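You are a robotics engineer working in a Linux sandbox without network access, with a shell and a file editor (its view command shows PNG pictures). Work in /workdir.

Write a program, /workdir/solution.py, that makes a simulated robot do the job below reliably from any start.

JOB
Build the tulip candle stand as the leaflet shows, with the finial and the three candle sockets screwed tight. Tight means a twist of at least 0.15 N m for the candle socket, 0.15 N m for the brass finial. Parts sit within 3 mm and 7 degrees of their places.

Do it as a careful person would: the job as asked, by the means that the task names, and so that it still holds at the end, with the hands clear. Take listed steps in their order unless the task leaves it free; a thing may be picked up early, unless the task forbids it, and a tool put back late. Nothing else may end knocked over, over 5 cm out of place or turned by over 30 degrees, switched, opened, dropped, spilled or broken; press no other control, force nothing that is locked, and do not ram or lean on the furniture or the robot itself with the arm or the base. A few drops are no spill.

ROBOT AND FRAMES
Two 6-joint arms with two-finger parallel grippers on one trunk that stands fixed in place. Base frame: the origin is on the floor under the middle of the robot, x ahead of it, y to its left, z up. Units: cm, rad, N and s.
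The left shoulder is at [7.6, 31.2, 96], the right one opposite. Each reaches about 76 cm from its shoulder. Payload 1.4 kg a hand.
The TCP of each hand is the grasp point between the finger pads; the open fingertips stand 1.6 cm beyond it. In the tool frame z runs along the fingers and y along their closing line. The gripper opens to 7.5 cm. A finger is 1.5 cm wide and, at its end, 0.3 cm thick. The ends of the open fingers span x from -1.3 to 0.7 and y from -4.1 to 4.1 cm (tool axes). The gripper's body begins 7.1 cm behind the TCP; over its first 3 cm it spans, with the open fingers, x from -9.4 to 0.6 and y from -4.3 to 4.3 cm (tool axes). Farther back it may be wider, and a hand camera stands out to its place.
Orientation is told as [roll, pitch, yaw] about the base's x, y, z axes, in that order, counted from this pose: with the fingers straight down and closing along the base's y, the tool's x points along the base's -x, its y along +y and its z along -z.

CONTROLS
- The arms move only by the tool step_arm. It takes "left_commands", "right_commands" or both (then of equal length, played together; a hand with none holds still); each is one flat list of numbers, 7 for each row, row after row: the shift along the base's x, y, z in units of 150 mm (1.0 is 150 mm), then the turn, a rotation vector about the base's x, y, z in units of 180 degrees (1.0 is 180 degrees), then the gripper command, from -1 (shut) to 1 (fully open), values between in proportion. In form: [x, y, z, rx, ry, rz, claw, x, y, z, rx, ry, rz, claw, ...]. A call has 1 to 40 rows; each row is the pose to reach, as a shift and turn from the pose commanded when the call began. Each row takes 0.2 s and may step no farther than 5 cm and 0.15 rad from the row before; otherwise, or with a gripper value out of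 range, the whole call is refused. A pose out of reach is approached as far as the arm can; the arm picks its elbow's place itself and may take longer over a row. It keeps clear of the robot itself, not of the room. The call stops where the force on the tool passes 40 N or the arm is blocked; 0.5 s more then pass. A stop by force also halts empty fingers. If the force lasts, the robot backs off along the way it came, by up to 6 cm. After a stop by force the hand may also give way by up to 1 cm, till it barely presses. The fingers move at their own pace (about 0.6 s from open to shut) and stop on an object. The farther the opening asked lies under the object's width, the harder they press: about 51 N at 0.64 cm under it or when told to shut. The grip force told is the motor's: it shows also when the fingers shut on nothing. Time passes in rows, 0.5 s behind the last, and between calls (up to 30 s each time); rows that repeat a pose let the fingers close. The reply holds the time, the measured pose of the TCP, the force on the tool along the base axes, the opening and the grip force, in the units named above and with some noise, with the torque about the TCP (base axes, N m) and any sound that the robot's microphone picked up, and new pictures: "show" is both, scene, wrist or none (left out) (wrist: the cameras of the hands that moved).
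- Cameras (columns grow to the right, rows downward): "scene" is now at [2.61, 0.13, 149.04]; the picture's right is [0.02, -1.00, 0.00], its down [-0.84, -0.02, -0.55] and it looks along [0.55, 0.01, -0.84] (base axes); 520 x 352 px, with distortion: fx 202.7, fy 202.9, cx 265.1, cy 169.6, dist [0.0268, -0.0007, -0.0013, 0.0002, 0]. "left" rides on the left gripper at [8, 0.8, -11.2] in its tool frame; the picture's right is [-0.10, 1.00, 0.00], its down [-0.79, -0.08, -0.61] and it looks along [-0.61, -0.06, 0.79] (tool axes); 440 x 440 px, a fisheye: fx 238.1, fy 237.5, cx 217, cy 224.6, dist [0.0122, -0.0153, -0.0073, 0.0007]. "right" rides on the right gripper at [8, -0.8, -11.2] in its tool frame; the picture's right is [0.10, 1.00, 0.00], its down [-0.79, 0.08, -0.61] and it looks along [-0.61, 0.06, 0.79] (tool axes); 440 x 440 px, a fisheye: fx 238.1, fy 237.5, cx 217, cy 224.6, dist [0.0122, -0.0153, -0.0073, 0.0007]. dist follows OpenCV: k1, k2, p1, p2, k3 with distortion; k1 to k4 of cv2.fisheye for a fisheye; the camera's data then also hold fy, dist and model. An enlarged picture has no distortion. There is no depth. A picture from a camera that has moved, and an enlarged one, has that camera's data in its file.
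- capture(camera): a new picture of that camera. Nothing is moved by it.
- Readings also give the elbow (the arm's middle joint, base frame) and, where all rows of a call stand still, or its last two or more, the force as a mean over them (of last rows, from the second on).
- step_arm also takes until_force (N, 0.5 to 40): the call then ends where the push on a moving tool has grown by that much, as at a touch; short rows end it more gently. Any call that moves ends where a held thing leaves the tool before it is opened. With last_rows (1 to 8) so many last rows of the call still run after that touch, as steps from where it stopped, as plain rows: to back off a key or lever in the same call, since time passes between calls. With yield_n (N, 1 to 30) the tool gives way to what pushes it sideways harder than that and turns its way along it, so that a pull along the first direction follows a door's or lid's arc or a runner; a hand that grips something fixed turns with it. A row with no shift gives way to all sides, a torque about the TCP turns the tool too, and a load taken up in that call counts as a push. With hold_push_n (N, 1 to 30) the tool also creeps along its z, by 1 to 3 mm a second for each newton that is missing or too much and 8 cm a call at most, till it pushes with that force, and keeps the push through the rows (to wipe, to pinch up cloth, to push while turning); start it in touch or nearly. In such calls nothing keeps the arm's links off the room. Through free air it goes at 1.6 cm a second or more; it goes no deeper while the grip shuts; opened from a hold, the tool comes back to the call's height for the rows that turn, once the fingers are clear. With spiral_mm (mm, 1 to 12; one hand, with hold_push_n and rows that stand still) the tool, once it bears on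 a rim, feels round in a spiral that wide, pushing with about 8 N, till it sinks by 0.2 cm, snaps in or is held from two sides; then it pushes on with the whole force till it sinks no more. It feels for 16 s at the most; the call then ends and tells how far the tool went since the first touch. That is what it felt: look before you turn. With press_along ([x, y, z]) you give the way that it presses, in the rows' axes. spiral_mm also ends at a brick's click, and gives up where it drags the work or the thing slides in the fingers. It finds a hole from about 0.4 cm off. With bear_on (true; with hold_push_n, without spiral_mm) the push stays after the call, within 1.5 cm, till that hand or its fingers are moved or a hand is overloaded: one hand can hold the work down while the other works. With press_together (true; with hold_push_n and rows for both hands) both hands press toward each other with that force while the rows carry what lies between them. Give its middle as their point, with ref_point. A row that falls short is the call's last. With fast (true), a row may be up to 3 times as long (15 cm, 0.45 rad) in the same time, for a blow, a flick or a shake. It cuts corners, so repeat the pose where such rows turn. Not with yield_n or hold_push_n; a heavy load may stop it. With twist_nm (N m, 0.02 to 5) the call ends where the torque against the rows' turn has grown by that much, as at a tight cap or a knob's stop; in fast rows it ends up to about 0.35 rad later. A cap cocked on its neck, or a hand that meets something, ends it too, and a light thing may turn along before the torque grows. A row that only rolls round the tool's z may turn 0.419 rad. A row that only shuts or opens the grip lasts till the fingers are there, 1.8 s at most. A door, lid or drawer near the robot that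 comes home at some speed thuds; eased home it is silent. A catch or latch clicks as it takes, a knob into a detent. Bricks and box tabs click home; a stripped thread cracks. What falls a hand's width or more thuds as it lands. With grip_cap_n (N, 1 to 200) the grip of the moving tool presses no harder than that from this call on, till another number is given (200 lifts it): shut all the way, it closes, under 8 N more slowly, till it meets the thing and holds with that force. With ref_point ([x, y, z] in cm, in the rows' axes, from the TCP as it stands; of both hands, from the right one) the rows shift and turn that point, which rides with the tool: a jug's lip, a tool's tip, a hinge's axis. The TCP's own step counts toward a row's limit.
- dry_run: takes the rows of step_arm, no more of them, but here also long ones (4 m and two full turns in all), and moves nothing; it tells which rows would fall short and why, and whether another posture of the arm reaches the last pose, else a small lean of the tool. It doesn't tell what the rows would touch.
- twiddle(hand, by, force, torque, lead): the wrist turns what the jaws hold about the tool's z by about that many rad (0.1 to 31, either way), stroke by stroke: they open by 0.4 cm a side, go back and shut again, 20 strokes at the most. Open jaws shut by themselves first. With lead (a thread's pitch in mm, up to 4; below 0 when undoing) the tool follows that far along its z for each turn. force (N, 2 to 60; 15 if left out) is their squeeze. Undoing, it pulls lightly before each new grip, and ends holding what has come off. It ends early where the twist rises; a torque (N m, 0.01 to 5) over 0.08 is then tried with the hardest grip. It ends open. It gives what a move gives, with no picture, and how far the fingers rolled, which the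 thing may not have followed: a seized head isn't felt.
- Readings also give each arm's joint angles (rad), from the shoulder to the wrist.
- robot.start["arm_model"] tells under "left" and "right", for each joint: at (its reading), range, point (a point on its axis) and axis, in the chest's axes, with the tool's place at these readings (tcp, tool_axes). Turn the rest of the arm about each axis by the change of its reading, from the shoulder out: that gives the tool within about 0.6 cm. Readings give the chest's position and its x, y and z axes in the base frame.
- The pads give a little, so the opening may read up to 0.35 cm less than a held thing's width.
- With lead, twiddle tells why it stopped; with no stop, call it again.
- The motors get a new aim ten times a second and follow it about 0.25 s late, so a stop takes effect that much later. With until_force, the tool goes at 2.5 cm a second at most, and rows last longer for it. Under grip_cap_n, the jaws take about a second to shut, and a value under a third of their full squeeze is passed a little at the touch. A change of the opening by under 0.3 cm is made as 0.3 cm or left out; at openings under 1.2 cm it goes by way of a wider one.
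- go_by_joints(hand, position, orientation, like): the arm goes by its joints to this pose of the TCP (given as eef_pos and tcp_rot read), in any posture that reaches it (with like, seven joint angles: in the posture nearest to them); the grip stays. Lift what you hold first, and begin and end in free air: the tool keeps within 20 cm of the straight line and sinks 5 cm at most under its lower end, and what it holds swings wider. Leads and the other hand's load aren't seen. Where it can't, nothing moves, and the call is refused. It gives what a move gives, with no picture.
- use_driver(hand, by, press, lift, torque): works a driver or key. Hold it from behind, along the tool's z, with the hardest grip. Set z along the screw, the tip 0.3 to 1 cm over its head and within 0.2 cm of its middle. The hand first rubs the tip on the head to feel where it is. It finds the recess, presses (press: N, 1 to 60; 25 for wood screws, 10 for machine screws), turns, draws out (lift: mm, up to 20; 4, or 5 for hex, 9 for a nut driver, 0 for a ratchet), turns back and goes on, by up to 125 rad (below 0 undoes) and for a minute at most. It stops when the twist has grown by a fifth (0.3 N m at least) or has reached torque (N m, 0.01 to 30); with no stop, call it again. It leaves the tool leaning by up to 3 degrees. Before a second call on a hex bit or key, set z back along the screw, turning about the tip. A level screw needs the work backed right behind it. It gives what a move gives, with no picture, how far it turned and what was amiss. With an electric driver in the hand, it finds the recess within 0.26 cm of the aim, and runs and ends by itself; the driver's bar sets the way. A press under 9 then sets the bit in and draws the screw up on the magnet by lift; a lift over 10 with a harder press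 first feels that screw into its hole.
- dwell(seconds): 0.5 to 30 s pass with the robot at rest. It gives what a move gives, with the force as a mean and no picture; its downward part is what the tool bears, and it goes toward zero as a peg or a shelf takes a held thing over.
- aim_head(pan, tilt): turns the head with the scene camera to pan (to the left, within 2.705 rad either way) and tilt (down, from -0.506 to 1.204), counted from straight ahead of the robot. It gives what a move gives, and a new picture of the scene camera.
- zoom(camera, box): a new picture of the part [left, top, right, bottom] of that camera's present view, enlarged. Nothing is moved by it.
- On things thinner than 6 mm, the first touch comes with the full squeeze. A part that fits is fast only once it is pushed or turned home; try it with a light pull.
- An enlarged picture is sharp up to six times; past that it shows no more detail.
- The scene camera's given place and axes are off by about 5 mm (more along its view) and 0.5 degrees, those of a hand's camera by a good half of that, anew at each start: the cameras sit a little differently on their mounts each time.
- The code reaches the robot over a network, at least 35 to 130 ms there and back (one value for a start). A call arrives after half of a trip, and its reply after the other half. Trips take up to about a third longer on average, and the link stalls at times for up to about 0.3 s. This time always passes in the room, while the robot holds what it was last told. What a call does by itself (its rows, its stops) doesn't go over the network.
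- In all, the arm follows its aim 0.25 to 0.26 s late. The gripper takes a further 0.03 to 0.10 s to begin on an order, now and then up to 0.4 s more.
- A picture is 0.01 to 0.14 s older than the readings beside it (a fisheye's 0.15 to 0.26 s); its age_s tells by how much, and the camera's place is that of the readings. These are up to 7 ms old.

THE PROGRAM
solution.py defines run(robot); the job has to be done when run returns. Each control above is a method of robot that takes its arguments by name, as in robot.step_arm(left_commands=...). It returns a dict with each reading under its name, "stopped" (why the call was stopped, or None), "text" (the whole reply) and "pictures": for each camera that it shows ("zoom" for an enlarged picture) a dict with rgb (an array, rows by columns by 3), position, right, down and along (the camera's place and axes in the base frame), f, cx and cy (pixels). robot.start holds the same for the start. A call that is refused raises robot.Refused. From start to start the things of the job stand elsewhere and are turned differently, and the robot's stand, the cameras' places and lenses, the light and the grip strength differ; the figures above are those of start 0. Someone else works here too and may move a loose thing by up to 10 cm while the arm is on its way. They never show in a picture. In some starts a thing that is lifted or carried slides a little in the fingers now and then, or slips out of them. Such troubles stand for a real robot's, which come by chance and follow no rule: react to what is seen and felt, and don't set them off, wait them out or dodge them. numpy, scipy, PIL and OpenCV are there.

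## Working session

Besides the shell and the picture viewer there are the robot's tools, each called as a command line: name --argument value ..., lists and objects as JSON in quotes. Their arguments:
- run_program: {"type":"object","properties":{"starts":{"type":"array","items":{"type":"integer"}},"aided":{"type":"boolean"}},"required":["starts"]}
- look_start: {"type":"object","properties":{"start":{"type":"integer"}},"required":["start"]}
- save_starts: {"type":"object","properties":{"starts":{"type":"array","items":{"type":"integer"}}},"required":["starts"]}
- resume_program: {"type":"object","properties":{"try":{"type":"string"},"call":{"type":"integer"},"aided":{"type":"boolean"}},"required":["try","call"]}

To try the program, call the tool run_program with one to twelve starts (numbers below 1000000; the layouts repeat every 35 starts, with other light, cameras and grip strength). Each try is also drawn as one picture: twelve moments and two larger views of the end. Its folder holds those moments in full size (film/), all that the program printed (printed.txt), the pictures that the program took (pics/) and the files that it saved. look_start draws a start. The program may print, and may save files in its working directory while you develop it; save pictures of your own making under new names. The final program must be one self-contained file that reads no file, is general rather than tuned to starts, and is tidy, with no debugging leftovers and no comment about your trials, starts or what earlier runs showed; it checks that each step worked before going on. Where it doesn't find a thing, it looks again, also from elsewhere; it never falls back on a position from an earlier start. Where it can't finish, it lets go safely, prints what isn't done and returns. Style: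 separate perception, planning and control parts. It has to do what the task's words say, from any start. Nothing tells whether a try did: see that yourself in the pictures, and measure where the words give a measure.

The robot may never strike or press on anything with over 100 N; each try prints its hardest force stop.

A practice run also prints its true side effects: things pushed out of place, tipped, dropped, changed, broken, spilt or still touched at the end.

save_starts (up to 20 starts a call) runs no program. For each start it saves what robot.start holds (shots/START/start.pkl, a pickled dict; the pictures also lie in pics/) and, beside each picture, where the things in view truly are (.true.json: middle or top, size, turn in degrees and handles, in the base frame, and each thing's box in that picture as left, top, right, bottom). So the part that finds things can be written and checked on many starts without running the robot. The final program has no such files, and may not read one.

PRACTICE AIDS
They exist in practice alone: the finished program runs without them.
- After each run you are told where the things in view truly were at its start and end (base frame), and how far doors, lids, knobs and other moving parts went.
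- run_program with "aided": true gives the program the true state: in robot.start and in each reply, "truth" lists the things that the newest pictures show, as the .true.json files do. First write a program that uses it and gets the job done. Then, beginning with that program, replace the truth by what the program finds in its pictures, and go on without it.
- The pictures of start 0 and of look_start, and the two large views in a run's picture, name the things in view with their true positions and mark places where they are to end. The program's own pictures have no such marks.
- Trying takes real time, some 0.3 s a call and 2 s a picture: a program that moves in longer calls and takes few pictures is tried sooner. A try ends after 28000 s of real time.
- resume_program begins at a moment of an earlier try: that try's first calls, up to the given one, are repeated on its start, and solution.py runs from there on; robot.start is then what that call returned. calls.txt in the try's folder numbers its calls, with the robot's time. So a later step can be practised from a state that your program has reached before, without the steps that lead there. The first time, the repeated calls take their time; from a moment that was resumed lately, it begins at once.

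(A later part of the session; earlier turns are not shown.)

```bash
cd /workdir; cat src/50_plan*
```

```text
# =====================================================================================
# Planning: grasps, viewpoints and ways through free air
# =====================================================================================

AZIMUTHS = np.arange(-180, 180, 10) * DEG
TILTS = np.array([30, 35, 25, 40, 20, 45, 15, 10]) * DEG

# Balls (along the link, across it, radius) that stand for the upper arm, the forearm and the wrist.
LINK_BALLS = ([(along, 0, 4.7) for along in np.linspace(4, 26, 6)],
              [(4, -4.5, 5.8), (10, -3, 4.2), (15, -3, 4.4), (20, -2, 4.3), (25, -0.3, 5.3)],
              [(2.8, 0.6, 4.4), (9.9, -2.7, 3.6), (5.9, 3.2, 3.6)])
# How far forward, sideways and up the plate that carries the arms and the head's post reach.
TRUNK = np.array([(16.0, 42.5, 86.2), (1.0, 4.0, 150.0)])


def grasp(kind, at, azimuth, tilt):
    """The tool's pose that grips a part at a pose; azimuth and tilt are counted as if the part were set upright."""
    axes = turn_between(Z, at[:3, 2]) @ pointing(azimuth, tilt)
    ahead = np.cross(axes[:, 1], at[:3, 2])
    tip = apply(at, (kind.grip_at, 0, kind.tip_height + 1.1 * max(0.0, -math.sin(tilt))))
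    return pose(tip - (0.56 * math.cos(tilt) - 0.4 * math.sin(tilt)) * ahead - axes @ FINGER_TIP, axes)


def holds(at, to_mount):
    """The tilts, the best first, and for each the azimuths, with which a part may be gripped to mount or else to move it."""
    if not is_lying(at):
        return [(tilt, AZIMUTHS) for tilt in TILTS]
    along = azimuth_of(at[:3, 2])
    if to_mount:
        return [(tilt * DEG, [along]) for tilt in (72, 80, 65, 90)]
    return [((lean + 90 * side) * DEG, [along + math.pi * (side < 0)]) for lean in (10, 0, 20, 30, -15) for side in (1, -1)]


def holding_at(part, seat, height, azimuth):
    """The tool's pose that holds its part a height above a seat."""
    there = seat.at @ pose(height * Z)
    if part.kind.round:
        there = there @ upright((0, 0, 0), azimuth - attitude(there @ inv(part.local))[0])
    return there @ inv(part.local)


@lru_cache(maxsize=64)
def hand_balls(opening):
    """Balls (x, y, z, radius) in the tool's axes that stand for the fingers, the gripper and the camera."""
    balls = []
    for side in (1, -1):
        sections = (FINGER_SECTIONS + (0, opening / 2, 0)) * (1, side, 1)
        for near, far in zip(sections[:-1], sections[1:]):
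            for share in (0, 0.33, 0.67):
                corners = near + share * (far - near)
                balls += [(*point, 0.05) for point in (*corners, (corners[0] + corners[1]) / 2, (corners[2] + corners[3]) / 2)]
    balls += [(x, y, -9, 2.2) for x in (-7.6, -4.4, -1.2) for y in (-4, 0, 4)]
    balls += [(-4.4, 0, z, 3.4) for z in (-13, -17)]
    balls += [(8.5, 0, -12, 2.3), (5, 0, -12.5, 1.3), (2, 0, -12.5, 1.3)]
    return np.array(balls)


def part_balls(kind):
    """Balls in the part's axes that stand for its underside and flanks."""
    return np.array([(x + radius * math.cos(a), y + radius * math.sin(a), z, 0.05) for x, y, radius, low, high in kind.bulk
                     for a in np.arange(8) * math.pi / 4 for z in (low, high)])


def placed(balls, at):
    return np.c_[apply(at, balls[:, :3]), balls[:, 3]]


def apart(balls, others):
    """The gap between two sets of balls."""
    return float(np.min(cdist(balls[:, :3], others[:, :3]) - balls[:, 3:] - others[:, 3]))


def box_gaps(beyond):
    """Distances from a box, from how far points lie beyond its faces along the last axis."""
    return np.linalg.norm(np.maximum(beyond, 0), axis=-1) + np.minimum(beyond.max(axis=-1), 0)


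class Posture:
    """Balls that stand for an arm at some joint angles."""

    def __init__(self, chain, joints, opening):
        self.tool, slope, points = chain.forward(joints)
        links = []
        for start, end, balls in zip(points[1:], points[2:], map(np.array, LINK_BALLS)):
            along = unit(end - start)
            links.append(np.c_[start + balls[:, :2] @ (along, np.cross(slope[3:, 1], along)), balls[:, 2]])
        self.hand = placed(hand_balls(round(opening, 1)), self.tool)
        self.inner = np.vstack([[(*(chain.base + height * Z), 5.2) for height in (-3, 1, 5)], links[0]])
        self.outer = np.vstack([*links[1:], self.hand])
        self.whole = np.vstack([self.inner, self.outer])

    def freedom(self, others):
        """How far the arm is from where the robot would halt it: at its trunk, at itself or at postures of the other arm."""
        points = np.c_[self.outer[:, 0], np.abs(self.outer[:, 1]), self.outer[:, 2]]
        trunk = np.min(box_gaps(points[:, None] - TRUNK) - self.outer[:, 3:])
        return min([trunk - 0.8, apart(self.hand, self.inner) - 0.8] + [apart(self.whole, o.whole) - 1.8 for o in others])


class Obstacles:
    """Parts as upright cylinders, and a floor."""

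    def __init__(self, parts, floor):
        rows = [part.cylinders() for part in parts]
        self.cylinders, self.floor = np.vstack(rows + [(0, 0, -1e3, 0, 0)]), floor

    def clearance(self, balls):
        beyond = np.stack([cdist(balls[:, :2], self.cylinders[:, :2]), np.abs(balls[:, 2:3] - self.cylinders[:, 2])], axis=2)
        gaps = box_gaps(beyond - self.cylinders[:, 3:]).min(axis=1)
        return float(np.min(np.minimum(gaps, balls[:, 2] - self.floor) - balls[:, 3]))


class Planner:
    """Chooses poses and ways from what the eyes know."""

    def __init__(self, eyes, arms):
        self.eyes, self.arms = eyes, arms

    def other(self, arm):
        return self.arms[1] if arm is self.arms[0] else self.arms[0]

    def obstacles(self, without=(), arm=None, floor=-np.inf):
        """The parts but those named and, for an arm, the other arm."""
        bodies = [(part.kind, part.at) for part in self.eyes.parts if part not in without]
        other = None if arm is None else self.other(arm)
        return Obstacles(bodies, other and arm_balls(other, other.joints), self.eyes.level + floor)

    def around(self, seat, part):
        """What a hand that holds a part on a seat may run into; what lies right under the part is always cleared."""
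        under = [other for other in self.eyes.stand if other.seat and np.linalg.norm((other.seat.at - seat.at)[:2, 3]) < 0.5]
        return self.obstacles([part, *under])

    @staticmethod
    def rest_pose(arm):
        return pose((22, 42 * arm.sign, 99), pointing(0.3 * arm.sign, 25 * DEG))

    def viewpoint(self, arm, point, turn=0.0, tilt=15 * DEG, back=11.0):
        """A pose, above all the parts, from which an arm's camera overlooks a point."""
        azimuth = self.bearing(arm, point) + turn
        for extra in range(0, 25, 2):
            at = pose(np.r_[point[:2], self.summit() + 5.5] - (back + extra) * heading(azimuth), pointing(azimuth, tilt))
            if arm.chain.room(arm.solve(at)) > 0.15:
                return at
        raise Trouble('the %s arm has no viewpoint' % arm.side)

    def summit(self):
        """How high the stand reaches."""
        return max([self.eyes.level + STUD_TOP] + [part.at[2, 3] + part.kind.height for part in self.eyes.stand])

    def hover(self, seat):
        """The height above a seat at which a part is clear of the stand, wherever that may have been pushed."""
        return max(seat.entry + 1.8, self.summit() + 0.8 - seat.at[2, 3])

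    @staticmethod
    def way_up(arm, height):
        """A track that lifts the tool by a height; where that is out of reach, it also draws back and tilts."""
        start = arm.at
        back = -heading(attitude(start)[0])
        for lift in (height, 0.7 * height, 0.4 * height):
            for slant in (0, 0.3, 0.6, 1.0):
                try:
                    return arm.track(line(start, nudged(start, np.r_[lift * (Z + slant * back), -0.25 * slant * start[:3, 1]]), 0.8))
                except Trouble:
                    continue
        return [arm.joints]

    def route(self, arm, goal):
        """A track of joint readings from where the arm is up, across and down to a goal."""
        start, end = arm.at, arm.solve(goal)
        if arm.chain.room(end) < 0.03:
            raise Trouble('the %s arm does not reach' % arm.side)
        balls = hand_balls(max(arm.opening, arm.width))
        if arm.held:
            balls = np.vstack([balls, placed(part_balls(arm.held.kind), arm.held.local)])
        room = self.obstacles([arm.held], arm, floor=1.5)
        floor = min(start[2, 3], goal[2, 3])
        best = None
        for back in (0, 5, 10, 15):
            for height in floor + np.array([0, 2, 4, 6, 8, 10, 12, 15, 18, 21, 24, 27]):
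                vias = [self.raised(arm, at, height, back) for at in (start, goal)]
                first, last = arm.solve(vias[0], arm.joints), arm.solve(vias[1], end)
                if min(arm.chain.room(first), arm.chain.room(last)) < 0.05:
                    break
                across = [arm.tool_at(first + share * (last - first)) for share in np.linspace(0, 1, 14)]
                gap = min(room.clearance(placed(balls, at)) for at in across)
                for at, via in zip((start, goal), vias):
                    there = room.clearance(placed(balls, at))
                    for share in (0.25, 0.5, 0.75):
                        on_way = room.clearance(placed(balls, between(at, via, share)))
                        gap = min(gap, on_way if on_way < min(there, 2.0) - 0.3 else np.inf)
                if best is None or gap > best[0] + 0.2:
                    best = gap, vias, first, last
                if gap >= 2.5:
                    break
            if best and best[0] >= 2.5:
                break
        if best is None or best[0] < 0.6:
            raise Trouble('the %s arm has no free way' % arm.side)
        _, vias, first, last = best
        track = arm.track(line(start, vias[0], 2.5)) if np.abs(difference(vias[0], start)).max() > 0.1 else []
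        way = np.linalg.norm(vias[1][:3, 3] - vias[0][:3, 3])
        count = math.ceil(1.5 * max(way / 3.5, np.abs(last - first).max() / 0.12) + 0.5)
        track += [first + share * (last - first) for share in eased(count)]
        if np.abs(difference(vias[1], goal)).max() > 0.1:
            track += [arm.solve(at, last) for at in line(vias[1], goal, 2.0)]
        return track

    @staticmethod
    def raised(arm, at, height, back):
        """The pose lifted to a height and, where that is far up, drawn back toward the arm's base."""
        lift = max(0.0, height - at[2, 3])
        return shifted(at, lift * Z - back * unit((at[:3, 3] - arm.chain.base) * (1, 1, 0)))

    @staticmethod
    def bearing(arm, point):
        return azimuth_of(point - arm.chain.base)

    def ease(self, arm, poses, opening, room):
        """How comfortable a set of tool poses is: 1 at best, under 0 when out of reach or in the way of something."""
        balls, joints, worst = hand_balls(opening), None, 1.0
        for at in poses:
            joints = arm.solve(at, joints)
            worst = min(worst, (arm.chain.room(joints) - 0.08) / 0.3)
            if worst < 0:
                return worst
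            worst = min(worst, (room.clearance(placed(balls, at)) - 0.1) / 1.0)
        return worst

    def watching(self, arm, point, away_from):
        """A pose from which an idle arm's camera sees a point from the side, across the line of the working camera."""
        room, options = self.obstacles(arm=arm, floor=2.0), []
        sight = point - away_from
        for turn in np.arange(-60, 61, 15) * DEG:
            azimuth = self.bearing(arm, point) + turn
            for distance, rise, tilt in ((24, 4, 45), (24, 8, 40), (28, 4, 45), (28, 10, 40), (32, 12, 40)):
                axes = pointing(azimuth, tilt * DEG)
                eye = point - distance * heading(azimuth) + rise * Z
                at = pose(eye - axes @ arm.camera.nominal[:3, 3], axes)
                joints = arm.solve(at)
                if arm.chain.room(joints) < 0.15:
                    continue
                gap = room.clearance(arm_balls(arm, joints))
                across = abs(math.sin(azimuth - azimuth_of(sight)))
                options.append((min(gap, 3.5) + 3 * across - 0.08 * distance - 0.05 * rise - 0.2 * abs(turn), gap, at))
        options = [option for option in options if option[1] > 2.0]
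        return max(options, key=lambda option: option[0])[2] if options else None

    def comfort(self, arm, tools, heights, opening, room, lead=0.0):
        """For each tool pose, how well an arm manages it at some heights above; it likes to point a lead past its bearing."""
        scores = []
        for tool in tools:
            turn = wrap(attitude(tool)[0] - self.bearing(arm, tool[:3, 3]))
            ease = self.ease(arm, [shifted(tool, h * Z) for h in heights], opening, room) if abs(turn) < 1.75 else -1
            scores.append(ease - 0.2 * (turn - lead) ** 2 if ease > 0 else -np.inf)
        return np.array(scores)

    def choose_hold(self, arm, part, at, seat):
        """A score, and the tilt and the azimuth with which an arm best takes a part from a pose, to a seat if there is one."""
        kind, room, best = part.kind, self.obstacles([part], floor=TRAY_FLOOR - 0.7), (-np.inf, None, None)
        for rank, (tilt, azimuths) in enumerate(holds(at, bool(seat))):
            if best[0] > 1.95 - 0.1 * rank:
                break
            tools = [grasp(kind, at, azimuth, tilt) for azimuth in azimuths]
            scores = self.comfort(arm, tools, (0, kind.lift), kind.opening, room) - 0.1 * rank
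            if seat and np.isfinite(scores).any():
                tools = [grasp(kind, seat.at, a, tilt) for a in AZIMUTHS] if kind.round else seat.at @ inv(at) @ tools
                there = self.comfort(arm, tools, (0, max(self.hover(seat), kind.lift)), kind.opening, self.around(seat, part))
                scores += there.max() if kind.round else there
            if scores.max() > best[0]:
                best = scores.max(), tilt, azimuths[np.argmax(scores)]
        return best

    def choose_fetch(self, parts, seat=None):
        """The arm, the part, the tilt and the azimuth with which to take up one of some parts, or None; near ones go first."""
        pairs = sorted(((arm, part) for arm in self.arms for part in parts),
                       key=lambda pair: np.linalg.norm((pair[1].middle - pair[0].chain.base)[:2]))
        best = -np.inf, None
        for arm, part in pairs:
            score, tilt, azimuth = self.choose_hold(arm, part, part.at, seat)
            if score > best[0]:
                best = score, (arm, part, tilt, azimuth)
            if best[0] > 0.9:
                break
        return best[1]

    def choose_azimuth(self, arm, seat):
        """The azimuth from which an arm best sets the part that it holds on a seat."""
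        part = arm.held
        azimuths = AZIMUTHS if part.kind.round else AZIMUTHS[:1]
        scores = self.comfort(arm, [holding_at(part, seat, 0, a) for a in azimuths], (0, self.hover(seat)), part.kind.opening,
                              self.around(seat, part), 0.7 * part.kind.screws)
        if part.kind.round and not np.isfinite(scores).any():
            raise Trouble('the %s cannot be set down as it is held' % part.kind)
        return azimuths[np.argmax(scores)]

    def choose_seat(self, seats):
        """The seat to fill next: the farthest, so that no hand has to reach over what is mounted."""
        arm = min(self.arms, key=lambda arm: min([np.linalg.norm(part.middle - arm.chain.base) for part in self.eyes.loose
                                                  if part.kind is seats[0].kind], default=0))
        return max(seats, key=lambda seat: np.linalg.norm(apply(seat.at, seat.kind.grip_point) - arm.chain.base))

    def choose_spot(self, arm, seat=None):
        """A tool pose that puts the held part on a free place of a tray, from where it can be taken to a seat if one is given.

        The part is to rest as it did before; where that is out of reach, it is let go just above the tray as it hangs.
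        """
        part, layout, floor = arm.held, self.eyes.layout, self.eyes.level + TRAY_FLOOR
        room, balls = self.obstacles([part], floor=TRAY_FLOOR - 0.7), placed(part_balls(part.kind), part.local)
        others = self.obstacles([part])
        resting = part.rest @ inv(part.local)
        resting = rot(-Z * attitude(resting)[0]) @ resting[:3, :3]
        spots = np.array([(*(tray + (x, y)), floor) for tray in layout.trays for x in range(-12, 13, 2) for y in range(-10, 11, 2)])
        options = []
        for spot in spots[layout.lookup(layout.on_tray, spots) > part.kind.size + 1.5]:
            for turn in np.array([0, 45, -45, 80, -80]) * DEG:
                for rank, axes in enumerate([resting, pointing(0, 15 * DEG)][:1 if seat else 2]):
                    axes = rot(Z * (self.bearing(arm, spot) + turn)) @ axes
                    hull = balls[:, :3] @ axes.T
                    tool = pose(spot - np.r_[hull.mean(axis=0)[:2], hull[:, 2].min()], axes)
                    gap = min([others.clearance(placed(balls, tool))]
                              + [np.linalg.norm(spot[:2] - holder[:2]) - 2 - part.kind.size for holder in self.eyes.holders])
                    cost = 0.02 * np.linalg.norm((spot - arm.chain.base)[:2]) + 0.2 * abs(turn) + 4 * rank
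                    options.append((cost - min(gap, 3), tool))
        for _, tool in sorted(options, key=lambda option: option[0]):
            if self.ease(arm, [tool, shifted(tool, part.kind.lift * Z)], part.kind.opening, room) > 0.05 and (
                    not seat or any(self.choose_hold(hand, part, tool @ part.local, seat)[0] > 0.3 for hand in self.arms)):
                return tool
        raise Trouble('there is no good place for the %s' % part.kind)

    def site_cost(self, centres, yaws):
        """How awkward the cups are to reach when the foot stands at these places."""
        turns = yaws[:, None] + np.arange(3) * THIRD
        cups = centres[:, None] + (POCKET_RADIUS + CUP_REACH) * np.stack([np.cos(turns), np.sin(turns)], axis=2)
        cost = 0
        for arm, easy in zip(self.arms, (48, 42)):
            reach = np.linalg.norm(cups - arm.chain.base[:2], axis=2)
            cost = cost + np.maximum(reach.max(axis=1) - easy, 0) ** 2 + np.maximum(29 - reach.min(axis=1), 0) ** 2
        return cost

    def choose_tow(self, foot, room_at):
        """The arm, and the foot's poses on the way, that bring it to a better place; None if it is good enough.

        Lifted a little by the end of a bracket, the foot swivels on its far edge and slides along that bracket.
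        """
        centre, yaw = foot.at[:2, 3], azimuth_of(foot.at[:3, 0])
        now = self.site_cost(centre[None], np.array([yaw]))[0]
        margin = min(FOOT_RADIUS + 1.5, room_at(centre[None])[0] - 0.2)
        grid = np.meshgrid(yaw + np.arange(3) * THIRD, np.arange(-70, 71, 7) * DEG, np.arange(0, 24), np.arange(-49, 50, 7) * DEG)
        start, first, distance, second = (axis.ravel() for axis in grid)

        def place(index, shares):
            along = lambda angle: np.stack([np.cos(angle), np.sin(angle)], axis=-1)
            angle = start[index] + shares[0] * first[index]
            heel = centre - FOOT_HEEL * along(start[index]) + shares[1] * distance[index, None] * along(angle)
            angle = angle + shares[2] * second[index]
            return heel + FOOT_HEEL * along(angle), angle

        stages = [np.clip(t - np.arange(3), 0, 1) for t in np.linspace(0, 3, 19)]
        cost = self.site_cost(*place(slice(None), (1, 1, 1))) + 4 * (first ** 2 + second ** 2) + 0.1 * distance
        for shares in stages:
            cost[room_at(place(slice(None), shares)[0]) < margin] = np.inf
        cost[np.cos(start) > 0.3] = np.inf
        level = foot.at[2, 3]
        room = self.obstacles([foot])
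        for index in np.argsort(cost)[:400]:
            if cost[index] > 0.7 * now - 8:
                break
            poses = [upright((*xy, level), angle) for xy, angle in (place(index, shares) for shares in stages)]
            for arm in sorted(self.arms, key=lambda arm: -heading(start[index]) @ unit(arm.chain.base - foot.at[:3, 3])):
                for tilt in (35 * DEG, 45 * DEG, 55 * DEG):
                    tools = [grasp(FOOT, at, azimuth_of(at[:3, 0]) + math.pi, tilt) for at in poses]
                    if self.ease(arm, [shifted(tools[0], 4 * Z), *tools[::3], shifted(tools[-1], 4 * Z)], FOOT.opening, room) > 0.3:
                        return arm, tilt, poses
        return None

    def free_to_turn(self, arm, kind, tools, room):
        return [self.ease(arm, [tool, shifted(tool, 1.2 * Z)], kind.opening, room) > 0.1 for tool in tools]

    def first_stroke(self, arm, seat):
        """How far an arm can turn the part that it holds on a seat clockwise."""
        angles = np.arange(1, 19) * 10 * DEG
        tools = [turned_about(arm.at, seat.at[:3, 3], -angle) for angle in angles]
        return angles[max(0, [*self.free_to_turn(arm, seat.kind, tools, self.around(seat, arm.held)), False].index(False) - 1)]

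    def choose_stroke(self, arm, seat):
        """A score, the tilt, the first azimuth and the angle of the best strokes by which an arm can screw a part in."""
        kind, room, best = seat.kind, self.around(seat, seat.part), (-np.inf, None, None, None)
        turns = self.bearing(arm, seat.at[:3, 3]) + np.arange(90, -91, -10) * DEG
        for tilt in np.arange(5, 41, 5) * DEG:
            if best[0] > math.pi - tilt:
                break
            first = 0
            for last, free in enumerate(self.free_to_turn(arm, kind, [grasp(kind, seat.at, a, tilt) for a in turns], room)):
                first = first if free else last + 1
                if last > first + 2 and turns[first] - turns[last] - tilt > best[0]:
                    best = turns[first] - turns[last] - tilt, tilt, turns[first], turns[first] - turns[last]
        return best
```

```bash
cd /workdir; cat src/30_estimate* src/35_fit*
```

```text
# =====================================================================================
# Perception: one joint estimate of where the cameras, the hands and the parts are
# =====================================================================================

def spread(shift, lean, height=None, yaw=None):
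    """Standard deviations of a pose, from centimetres and degrees."""
    return np.array([shift, shift, shift if height is None else height,
                     lean * DEG, lean * DEG, (lean if yaw is None else yaw) * DEG])


class Estimate:
    """A Gaussian over all the small corrections that the frames need."""

    def __init__(self):
        self.mean, self.cov = np.zeros(0), np.zeros((0, 0))

    def add(self, deviations):
        block = slice(len(self.mean), len(self.mean) + len(deviations))
        self.mean = np.r_[self.mean, np.zeros(len(deviations))]
        self.cov = block_diag(self.cov, np.diag(np.square(deviations)))
        return block

    def restart(self, block, deviations, rows=None):
        """Makes a block zero: a new unknown, or one that follows from the others by rows."""
        change = np.eye(len(self.mean))
        change[block] = 0 if rows is None else rows
        self.cov = change @ self.cov @ change.T
        self.mean = self.mean.copy()
        self.mean[block] = 0
        self.loosen(block, deviations)

    def loosen(self, block, deviations):
        self.cov = self.cov.copy()
        self.cov[block, block] += np.diag(np.square(deviations))

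    def save(self):
        return self.mean, self.cov

    def restore(self, saved):
        self.mean, self.cov = saved

    def correct(self, errors, rows, prior=None):
        """One Gauss-Newton step that brings weighted errors, with their slopes, to terms with a prior."""
        mean, cov = prior or self.save()
        information = rows.T @ rows
        pull = information @ (self.mean - mean) - rows.T @ errors
        cov = np.linalg.solve(np.eye(len(mean)) + cov @ information, cov)
        self.cov = (cov + cov.T) / 2
        self.mean = mean + self.cov @ pull


class Anchor:
    """A pose that is taken as given."""

    def __init__(self, estimate, at=None, shape=None):
        self.estimate, self.shape = estimate, shape
        self.at = np.eye(4) if at is None else at

    def slope(self):
        return np.zeros((6, len(self.estimate.mean)))


class Frame:
    """An uncertain pose relative to a parent; with a shape it is a body."""

    def __init__(self, parent, nominal, deviations, shape=None):
        self.estimate, self.parent, self.nominal, self.shape = parent.estimate, parent, nominal, shape
        self.block = self.estimate.add(deviations)

    @property
    def local(self):
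        return nudged(self.nominal, self.estimate.mean[self.block])

    @property
    def at(self):
        return self.parent.at @ self.local

    def slope(self):
        """How the frame's twist, in the base's axes, depends on the estimate."""
        above = self.parent.at
        rows = lever(above[:3, :3] @ self.local[:3, 3]) @ self.parent.slope()
        rows[:, self.block] += both(above[:3, :3])
        return rows

    def seen_from(self, other):
        """The pose in another frame, and its slope in that frame's axes."""
        here, there = self.at, other.at
        return inv(there) @ here, both(there[:3, :3].T) @ (self.slope() - lever(here[:3, 3] - there[:3, 3]) @ other.slope())

    def doubt(self, other):
        """Standard deviations of the pose in another frame."""
        rows = self.seen_from(other)[1]
        return np.sqrt(np.maximum(np.sum(rows @ self.estimate.cov * rows, axis=1), 0))

    def put(self, parent, nominal, deviations):
        """Forgets where the frame was."""
        self.parent, self.nominal = parent, nominal
        self.estimate.restart(self.block, deviations)

    def attach(self, parent, deviations, keep=np.eye(6)):
        """Lets the frame ride on another parent from where it is now; keep maps the doubt that it takes along."""
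        nominal, rows = self.seen_from(parent)
        self.parent, self.nominal = parent, nominal
        self.estimate.restart(self.block, deviations, keep @ rows)

    def loosen(self, deviations):
        self.estimate.loosen(self.block, deviations)

# =====================================================================================
# Perception: pictures, and the fit of shapes to the edges in them
# =====================================================================================

def camera_pose(data):
    return pose(data['position'], square_up(np.array([data['right'], data['down'], data['along']], float).T))


class Lens:
    """How a camera, given as a frame, maps points to pixels."""

    def __init__(self, data, camera):
        self.camera = camera
        self.size = np.array(data['rgb'].shape[1::-1])
        self.focal = np.array([data['f'], data.get('fy', data['f'])], float)
        self.centre = np.array([data['cx'], data['cy']], float)
        self.model, self.dist = data.get('model'), data.get('dist')

    def lens(self, points):
        """Pixels of points given in the camera's axes."""
        if self.model == 'fisheye':
            off = np.maximum(np.hypot(points[:, 0], points[:, 1]), 1e-9)
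            angle = np.arctan2(off, points[:, 2])
            square = np.minimum(angle, 1.2) ** 2
            gain = angle * (1 + sum(k * square ** (i + 1) for i, k in enumerate(self.dist))) / off
            return points[:, :2] * gain[:, None] * self.focal + self.centre
        flat = points[:, :2] / np.maximum(points[:, 2:], 1e-3)
        if self.model is not None:
            k1, k2, p1, p2, k3 = self.dist
            x, y = flat.T
            square = np.minimum(x * x + y * y, 4)
            flat = flat * (1 + square * (k1 + square * (k2 + square * k3)))[:, None] + np.c_[
                2 * p1 * x * y + p2 * (square + 2 * x * x), p1 * (square + 2 * y * y) + 2 * p2 * x * y]
        return flat * self.focal + self.centre

    def project(self, points):
        return self.lens(apply(inv(self.camera.at), np.atleast_2d(points)))

    def slopes(self, points):
        """Pixels of the points, and how they move with the points (n x 2 x 3)."""
        nearby = self.project(np.vstack([points + 1e-3 * e for e in (0, X, Y, Z)])).reshape(4, -1, 2)
        return nearby[0], np.moveaxis(nearby[1:] - nearby[0], 0, 2) * 1e3

    def rays(self, pixels):
        """Directions of sight of pixels."""
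        pixels = np.atleast_2d(pixels)
        flat = (pixels - self.centre) / self.focal

        def direction():
            if self.model != 'fisheye':
                return np.c_[flat, np.ones(len(flat))]
            angle = np.maximum(np.linalg.norm(flat, axis=1, keepdims=True), 1e-9)
            return np.c_[flat * np.sin(angle) / angle, np.cos(angle)]

        for _ in range(6):
            flat = flat + 0.9 * (pixels - self.lens(direction())) / self.focal
        return unit(direction() @ self.camera.at[:3, :3].T)

    def on_level(self, pixels, height):
        """Where the sight lines of pixels meet a level plane."""
        eye, rays = self.camera.at[:3, 3], self.rays(pixels)
        return eye + rays * ((height - eye[2]) / np.minimum(rays[:, 2:], -1e-3))

    def inside(self, pixels, margin=3):
        within = np.all((pixels > margin) & (pixels < self.size - 1 - margin), axis=1)
        if self.model == 'fisheye':
            within &= np.linalg.norm((pixels - self.centre) / self.focal, axis=1) < 1.0
        return within


class Picture(Lens):
    """One picture, with the edges in it."""

    BINS = 8

    def __init__(self, data, camera):
        super().__init__(data, camera)
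        self.rgb = np.ascontiguousarray(data['rgb'])
        tone = cv2.GaussianBlur(np.sqrt(self.rgb.astype(np.float32) + 12), (0, 0), 0.9)
        self.slope = [cv2.Sobel(tone, cv2.CV_32F, *order, ksize=3) / 8 for order in ((1, 0), (0, 1))]
        self.grain = max(0.02, float(np.percentile(np.sqrt(sum(g ** 2 for g in self.slope).sum(axis=2)), 30)))
        self.maps = {}

    @staticmethod
    def sample(image, pixels):
        shape = pixels.shape[:-1]
        flat = pixels.reshape(shape[0], -1, 2).astype(np.float32)
        values = cv2.remap(image, flat, None, cv2.INTER_LINEAR, borderMode=cv2.BORDER_REPLICATE)
        return values.reshape(shape + image.shape[2:])

    @cached_property
    def tints(self):
        """How much each pixel has the colour of each material, with the table's wood as the reference."""
        red, green, blue = cv2.split(np.log(cv2.GaussianBlur(self.rgb.astype(np.float32), (0, 0), 0.7) + 10))
        light = green - np.percentile(green, 92)
        warmth = red - blue
        warmth = warmth - np.percentile(warmth[light > -0.35], 75)
        ruby, pale = ramp(red - green, 0.45, 0.7), ramp(light, -0.9, -0.5)
        tints = {'ruby': ruby, 'brass': ramp(warmth + 1.3 * np.maximum(light + 0.03, 0), 0.15, 0.4) * (1 - ruby),
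                 'wax': pale * np.exp(-((warmth + 0.08) / 0.11) ** 2),
                 'tray': ramp(light, -1.3, -1.0) * ramp(-warmth, 0.15, 0.23)}
        return {name: tint.astype(np.float32) for name, tint in tints.items()}

    def changes(self, earlier):
        """The pixels near which something has come or gone since an earlier picture from the same place."""
        grid = np.stack(np.meshgrid(*map(np.arange, self.size)), axis=2).reshape(-1, 2)
        pixels = earlier.project(self.camera.at[:3, 3] + self.rays(grid)).reshape(*self.size[::-1], 2)
        now, then = (np.log(cv2.GaussianBlur(rgb.astype(np.float32), (0, 0), 1.5) + 20)
                     for rgb in (self.rgb, self.sample(earlier.rgb, pixels)))
        change = np.abs(now - then - cv2.blur(now - then, (41, 41))).max(axis=2)
        return cv2.dilate((change > 0.1).astype(np.uint8), np.ones((13, 13), np.uint8))

    def salience(self, strength):
        return strength ** 2 / (strength ** 2 + (2.5 * self.grain + 0.08) ** 2)

    def edges_across(self, pixels, normals, reach, keep=5):
        """For each pixel the edges that cross its normal within reach: their offsets and their worth."""
        steps = np.arange(-math.ceil(reach) - 1, math.ceil(reach) + 2)
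        tangents = normals[:, ::-1] * (-1, 1)
        grid = (pixels[:, None, None] + steps[None, :, None, None] * normals[:, None, None]
                + np.array([-1.5, 0, 1.5])[None, None, :, None] * tangents[:, None, None])
        gx, gy = (self.sample(g, grid).mean(axis=2) for g in self.slope)
        across = np.linalg.norm(gx * normals[:, None, :1] + gy * normals[:, None, 1:], axis=2)
        along = np.linalg.norm(gx * tangents[:, None, :1] + gy * tangents[:, None, 1:], axis=2)
        before, here, after = across[:, :-2], across[:, 1:-1], across[:, 2:]
        square_on = (here ** 2 / (here ** 2 + along[:, 1:-1] ** 2 + 1e-9)) ** 5
        worth = self.salience(here) * square_on * (0.6 + 0.4 * here / (across.max(axis=1, keepdims=True) + 1e-9))
        worth = worth * ((here > before) & (here >= after))
        offsets = steps[1:-1] + np.clip(0.5 * (after - before) / np.maximum(2 * here - before - after, 1e-6), -1, 1)
        best = np.argsort(-worth, axis=1)[:, :keep]
        return np.take_along_axis(offsets, best, 1), np.take_along_axis(worth, best, 1)

    def edge_maps(self, slack):
        """For each direction, how much more edge lies within slack pixels than is usual thereabouts."""
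        if slack not in self.maps:
            gx, gy = self.slope
            xx, yy, xy = (gx * gx).sum(axis=2), (gy * gy).sum(axis=2), (gx * gy).sum(axis=2)
            size, angle = np.sqrt(xx + yy), 0.5 * np.arctan2(2 * xy, xx - yy)
            ridge = self.salience(size) * (size >= 0.8 * cv2.dilate(size, np.ones((3, 3), np.uint8)))
            maps = []
            for k in range(self.BINS):
                one = (ridge * np.cos(angle - k * math.pi / self.BINS) ** 12).astype(np.float32)
                one = cv2.dilate(one, cv2.getStructuringElement(cv2.MORPH_ELLIPSE, (2 * slack - 1,) * 2))
                one = cv2.GaussianBlur(one, (0, 0), 0.4 + 0.4 * slack)
                maps.append(one - 0.6 * cv2.blur(one, (10 * slack + 11,) * 2))
            self.maps[slack] = np.array(maps)
        return self.maps[slack]


class Sighting:
    """The edge points of one body that one picture should show."""

    def __init__(self, picture, body, blockers, most=500):
        self.picture, self.body = picture, body
        at, eye = body.at, picture.camera.at[:3, 3]
        points, tangents, outward, outline, shows, colour = body.shape.edges(apply(inv(at), eye))
        index = np.flatnonzero(shows & picture.inside(picture.project(apply(at, points))))
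        self.wanted, self.framed = np.count_nonzero(shows), len(index)
        spacing = body.shape.spacing * max(1.0, len(index) / (2 * most))
        if len(index) > 2 * most:
            index = index[np.linspace(0, len(index) - 1, 2 * most).astype(int)]
        lifted = apply(at, points + 0.03 * outward)
        for other in dict.fromkeys([body, *blockers]):
            back = inv(other.at)
            index = index[~other.shape.hides(apply(back, eye), apply(back, lifted[index]))]
        pixels, slope = picture.slopes(apply(at, points[index]))
        along = np.einsum('nij,nj->ni', slope, tangents[index] @ at[:3, :3].T)
        normals = unit(along)[:, ::-1] * (-1, 1)
        outward = np.einsum('nij,nj->ni', slope, outward[index] @ at[:3, :3].T)
        self.normals = normals * np.where(np.sum(normals * outward, axis=1, keepdims=True) < 0, -1, 1)
        self.points, self.pixels = points[index], pixels
        self.outline, self.colour = outline[index], colour[index]
        self.weights = np.where(self.outline, 1.0, 0.6) * np.minimum(np.linalg.norm(along, axis=1) * spacing / 3, 1)
        self.scale = float(np.median(np.linalg.norm(slope, axis=2))) if len(index) else 1.0
        self.offsets = self.worth = None

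    def __len__(self):
        return len(self.points)

    def search(self, reach):
        self.offsets, self.worth = self.picture.edges_across(self.pixels, self.normals, reach)

    def misses(self, pixels, tolerance):
        """How far the likeliest edge lies from each point, and how much it counts."""
        gaps = self.offsets - np.sum((pixels - self.pixels) * self.normals, axis=1, keepdims=True)
        likely = self.worth / (1 + (gaps / tolerance) ** 2) ** 2
        best = np.argmax(likely, axis=1)[:, None]
        return np.take_along_axis(gaps, best, 1)[:, 0], np.take_along_axis(likely, best, 1)[:, 0]

    def support(self, tolerance=2.5):
        """The share of the expected edges that the picture does show."""
        if len(self) < 6:
            return 0.0
        self.search(2 * tolerance)
        return float(np.sum(self.misses(self.pixels, tolerance)[1] * self.weights) / np.sum(self.weights))

    def edge_scores(self, pixels, slack):
        """For each of some sets of pixels that the points might take, how much edge of the right direction lies there."""
        picture = self.picture
        x, y = np.moveaxis(np.clip(np.round(pixels), 0, picture.size - 1).astype(int), 2, 0)
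        bins = np.round(np.arctan2(*self.normals.T[::-1]) / math.pi * picture.BINS).astype(int) % picture.BINS
        return picture.edge_maps(slack)[bins, y, x] @ self.weights / self.weights.sum()

    def contrast(self, tint, shifts):
        """How much more of a tint lies just inside the outline than just outside, for each shift in pixels."""
        pixels, step = self.pixels[self.outline] + shifts[:, None], 2 * self.normals[self.outline]
        tint = self.picture.tints[tint]
        return np.mean(Picture.sample(tint, pixels - step) - Picture.sample(tint, pixels + step), axis=1)

    def motion(self):
        """Present pixels of the points, their slopes by the body's twist, and that twist's by the estimate."""
        body, camera = self.body.at, self.picture.camera.at
        points = apply(body, self.points)
        pixels, slope = self.picture.slopes(points)
        by_twist = np.concatenate([slope, np.cross((points - body[:3, 3])[:, None], slope)], 2)
        return pixels, by_twist, self.body.slope() - lever(body[:3, 3] - camera[:3, 3]) @ self.picture.camera.slope()

    def doubt(self):
        """By how many pixels the points are uncertain."""
        _, by_twist, rows = self.motion()
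        cov = rows @ self.body.estimate.cov @ rows.T
        return math.sqrt(max(0.0, np.mean(np.sum(by_twist @ cov * by_twist, axis=(1, 2)))))


class Fit:
    """Corrects the estimate until the bodies' edges lie on those in the pictures."""

    def __init__(self, estimate, pictures, bodies, blockers):
        self.estimate, self.pictures, self.bodies, self.blockers = estimate, pictures, bodies, blockers
        self.prior = estimate.save()

    def sighting(self, picture, body, most=400):
        return Sighting(picture, body, self.blockers, most)

    def undo(self):
        self.estimate.restore(self.prior)

    @staticmethod
    def condensed(errors, by_twist, rows):
        """The same least-squares term in six rows."""
        basis, triangle = np.linalg.qr(by_twist)
        return basis.T @ errors, triangle @ rows

    def step(self, terms, prior):
        if terms:
            errors, rows = zip(*terms)
            self.estimate.correct(np.concatenate(errors), np.vstack(rows), prior)

    def refine(self, tolerances=(5, 3, 2, 1.5), views=None, prior=None):
        views = views or [(picture, body) for picture in self.pictures for body in self.bodies]
        for tolerance in tolerances:
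            sightings = [s for s in (self.sighting(*view) for view in views) if len(s) >= 6]
            views = [(s.picture, s.body) for s in sightings]
            for s in sightings:
                s.search(2 * tolerance + 1)
            for _ in range(3):
                terms = []
                for s in sightings:
                    pixels, by_twist, rows = s.motion()
                    gaps, likely = s.misses(pixels, tolerance)
                    share = min(1.0, 100 / np.sum(s.weights))
                    noise = math.hypot(0.5 * tolerance, s.body.shape.error * s.scale)
                    weight = np.sqrt(likely * s.weights * share) / noise
                    across = np.einsum('ni,nij->nj', s.normals, by_twist)
                    terms.append(self.condensed(-gaps * weight, across * weight[:, None], rows))
                self.step(terms, prior or self.prior)
        return self

    def slide(self, picture, bodies, reach, turns=(0.0,), scales=(1.0,)):
        """Finds where in the picture, within reach pixels, the bodies' edges fit best, and moves them there."""
        sightings = [s for s in (self.sighting(picture, body, 200) for body in bodies) if len(s) >= 6]
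        if not sightings:
            return self
        pixels = np.vstack([s.pixels for s in sightings])
        normals = np.vstack([s.normals for s in sightings])
        weights = np.concatenate([s.weights for s in sightings])
        middle, best = pixels.mean(axis=0), (-np.inf, None)
        slack = 2 if np.ptp(pixels, axis=0).max() < 220 else 3
        span = int(reach) // slack * slack
        margin = span + 40
        maps = np.pad(picture.edge_maps(slack), ((0, 0), (margin, margin), (margin, margin)))
        steps = np.arange(-span, span + 1, slack)
        nearness = 1 - 0.15 * np.add.outer(steps ** 2, steps ** 2) / max(span, 1) ** 2
        for turn in turns:
            bins = np.round((np.arctan2(normals[:, 1], normals[:, 0]) + turn) / math.pi * picture.BINS).astype(int)
            for scale in scales:
                matrix = scale * rot(Z * turn)[:2, :2]
                moved = np.clip(np.round((pixels - middle) @ matrix.T + middle), -39, picture.size + 38)
                total = 0
                for (x, y), k, weight in zip(moved.astype(int) + margin, bins % picture.BINS, weights):
                    total = total + weight * maps[k, y - span:y + span + 1:slack, x - span:x + span + 1:slack]
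                total = total * nearness
                row, column = np.unravel_index(np.argmax(total), total.shape)
                if total[row, column] > best[0]:
                    best = total[row, column], (matrix, np.array([steps[column], steps[row]]))
        matrix, shift = best[1]
        before = self.estimate.save()
        for _ in range(3):
            terms = []
            for s in sightings:
                now, by_twist, rows = s.motion()
                weight = math.sqrt(3 / len(pixels)) / slack
                errors = now - ((s.pixels - middle) @ matrix.T + middle + shift)
                terms.append(self.condensed(errors.ravel() * weight, by_twist.reshape(-1, 6) * weight, rows))
            self.step(terms, before)
        return self

    def seek(self, picture, bodies):
        """Finds bodies, all together, in a picture in which they are too uncertain to be refined at once."""
        sightings = [s for s in (self.sighting(picture, body, 150) for body in bodies) if len(s) >= 12]
        doubt = np.median([s.doubt() for s in sightings]) if sightings else 0
        if doubt > 2:
            bodies, pixels = [s.body for s in sightings], np.vstack([s.pixels for s in sightings])
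            warp = min(0.03, 0.5 * doubt / np.sqrt(np.sum(pixels.var(axis=0))))
            wide = doubt > 10
            self.slide(picture, bodies, min(3 * doubt + 4, 150), (0, -warp, warp) if wide else (0.0,),
                       (1, 1 - 1.5 * warp, 1 + 1.5 * warp) if wide else (1.0,))
            self.refine((5, 3), [(picture, body) for body in bodies], self.estimate.save())

    def run(self, groups):
        """Finds group after group of bodies in each picture, then fits them all together."""
        for picture in self.pictures:
            for group in groups:
                self.seek(picture, group)
        return self.refine()

    def promising(self, body, twists, count=5):
        """Those few of many twists of a body, from where it was expected, that put its edges nearest to edges in the pictures."""
        local = nudged(body.nominal, self.prior[0][body.block])
        scores, places = np.zeros(len(twists)), []
        for picture in self.pictures:
            sighting = self.sighting(picture, body, 60)
            turned = np.einsum('nij,mj->nmi', Rotation.from_rotvec(twists[:, 3:]).as_matrix(), sighting.points @ local[:3, :3].T)
            points = apply(body.parent.at, turned + (local[:3, 3] + twists[:, :3])[:, None])
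            if len(sighting):
                pixels = picture.project(points.reshape(-1, 3)).reshape(len(twists), -1, 2)
                scores += sighting.edge_scores(pixels, 3) * sighting.weights.sum()
                places.append(points)
        chosen = []
        while places and len(chosen) < count and np.isfinite(scores).any():
            chosen.append(np.argmax(scores))
            scores[np.linalg.norm(places[0] - places[0][chosen[-1]], axis=2).max(axis=1) < 0.35] = -np.inf
        return twists[chosen]

    def retry(self, body, twists):
        """Fits again from other starting poses of a body, and keeps what the pictures bear out best."""
        best = self.support([body]) + 0.03, self.estimate.save()
        views = [(picture, body) for picture in self.pictures]
        mean, cov = self.estimate.save()
        for twist in twists:
            start, wide, prior = mean.copy(), cov.copy(), self.prior[1].copy()
            start[body.block] = self.prior[0][body.block] + twist
            prior[body.block, body.block] += np.outer(twist, twist)
            wide[body.block, body.block] += prior[body.block, body.block]
            self.estimate.restore((start, wide))
            self.refine((8, 5, 3), views, (start, wide))
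            if self.support([body]) > best[0] - 0.05:
                self.refine((3, 2, 1.5), prior=(self.prior[0], prior))
                best = max(best, (self.support([body]), self.estimate.save()), key=lambda option: option[0])
        self.estimate.restore(best[1])
        return self

    def support(self, bodies, pictures=None):
        """The share of some bodies' expected edges that the pictures show."""
        sightings = [self.sighting(picture, body) for picture in pictures or self.pictures for body in bodies]
        return sum(s.support() * len(s) for s in sightings) / max(sum(len(s) for s in sightings), 1)
```

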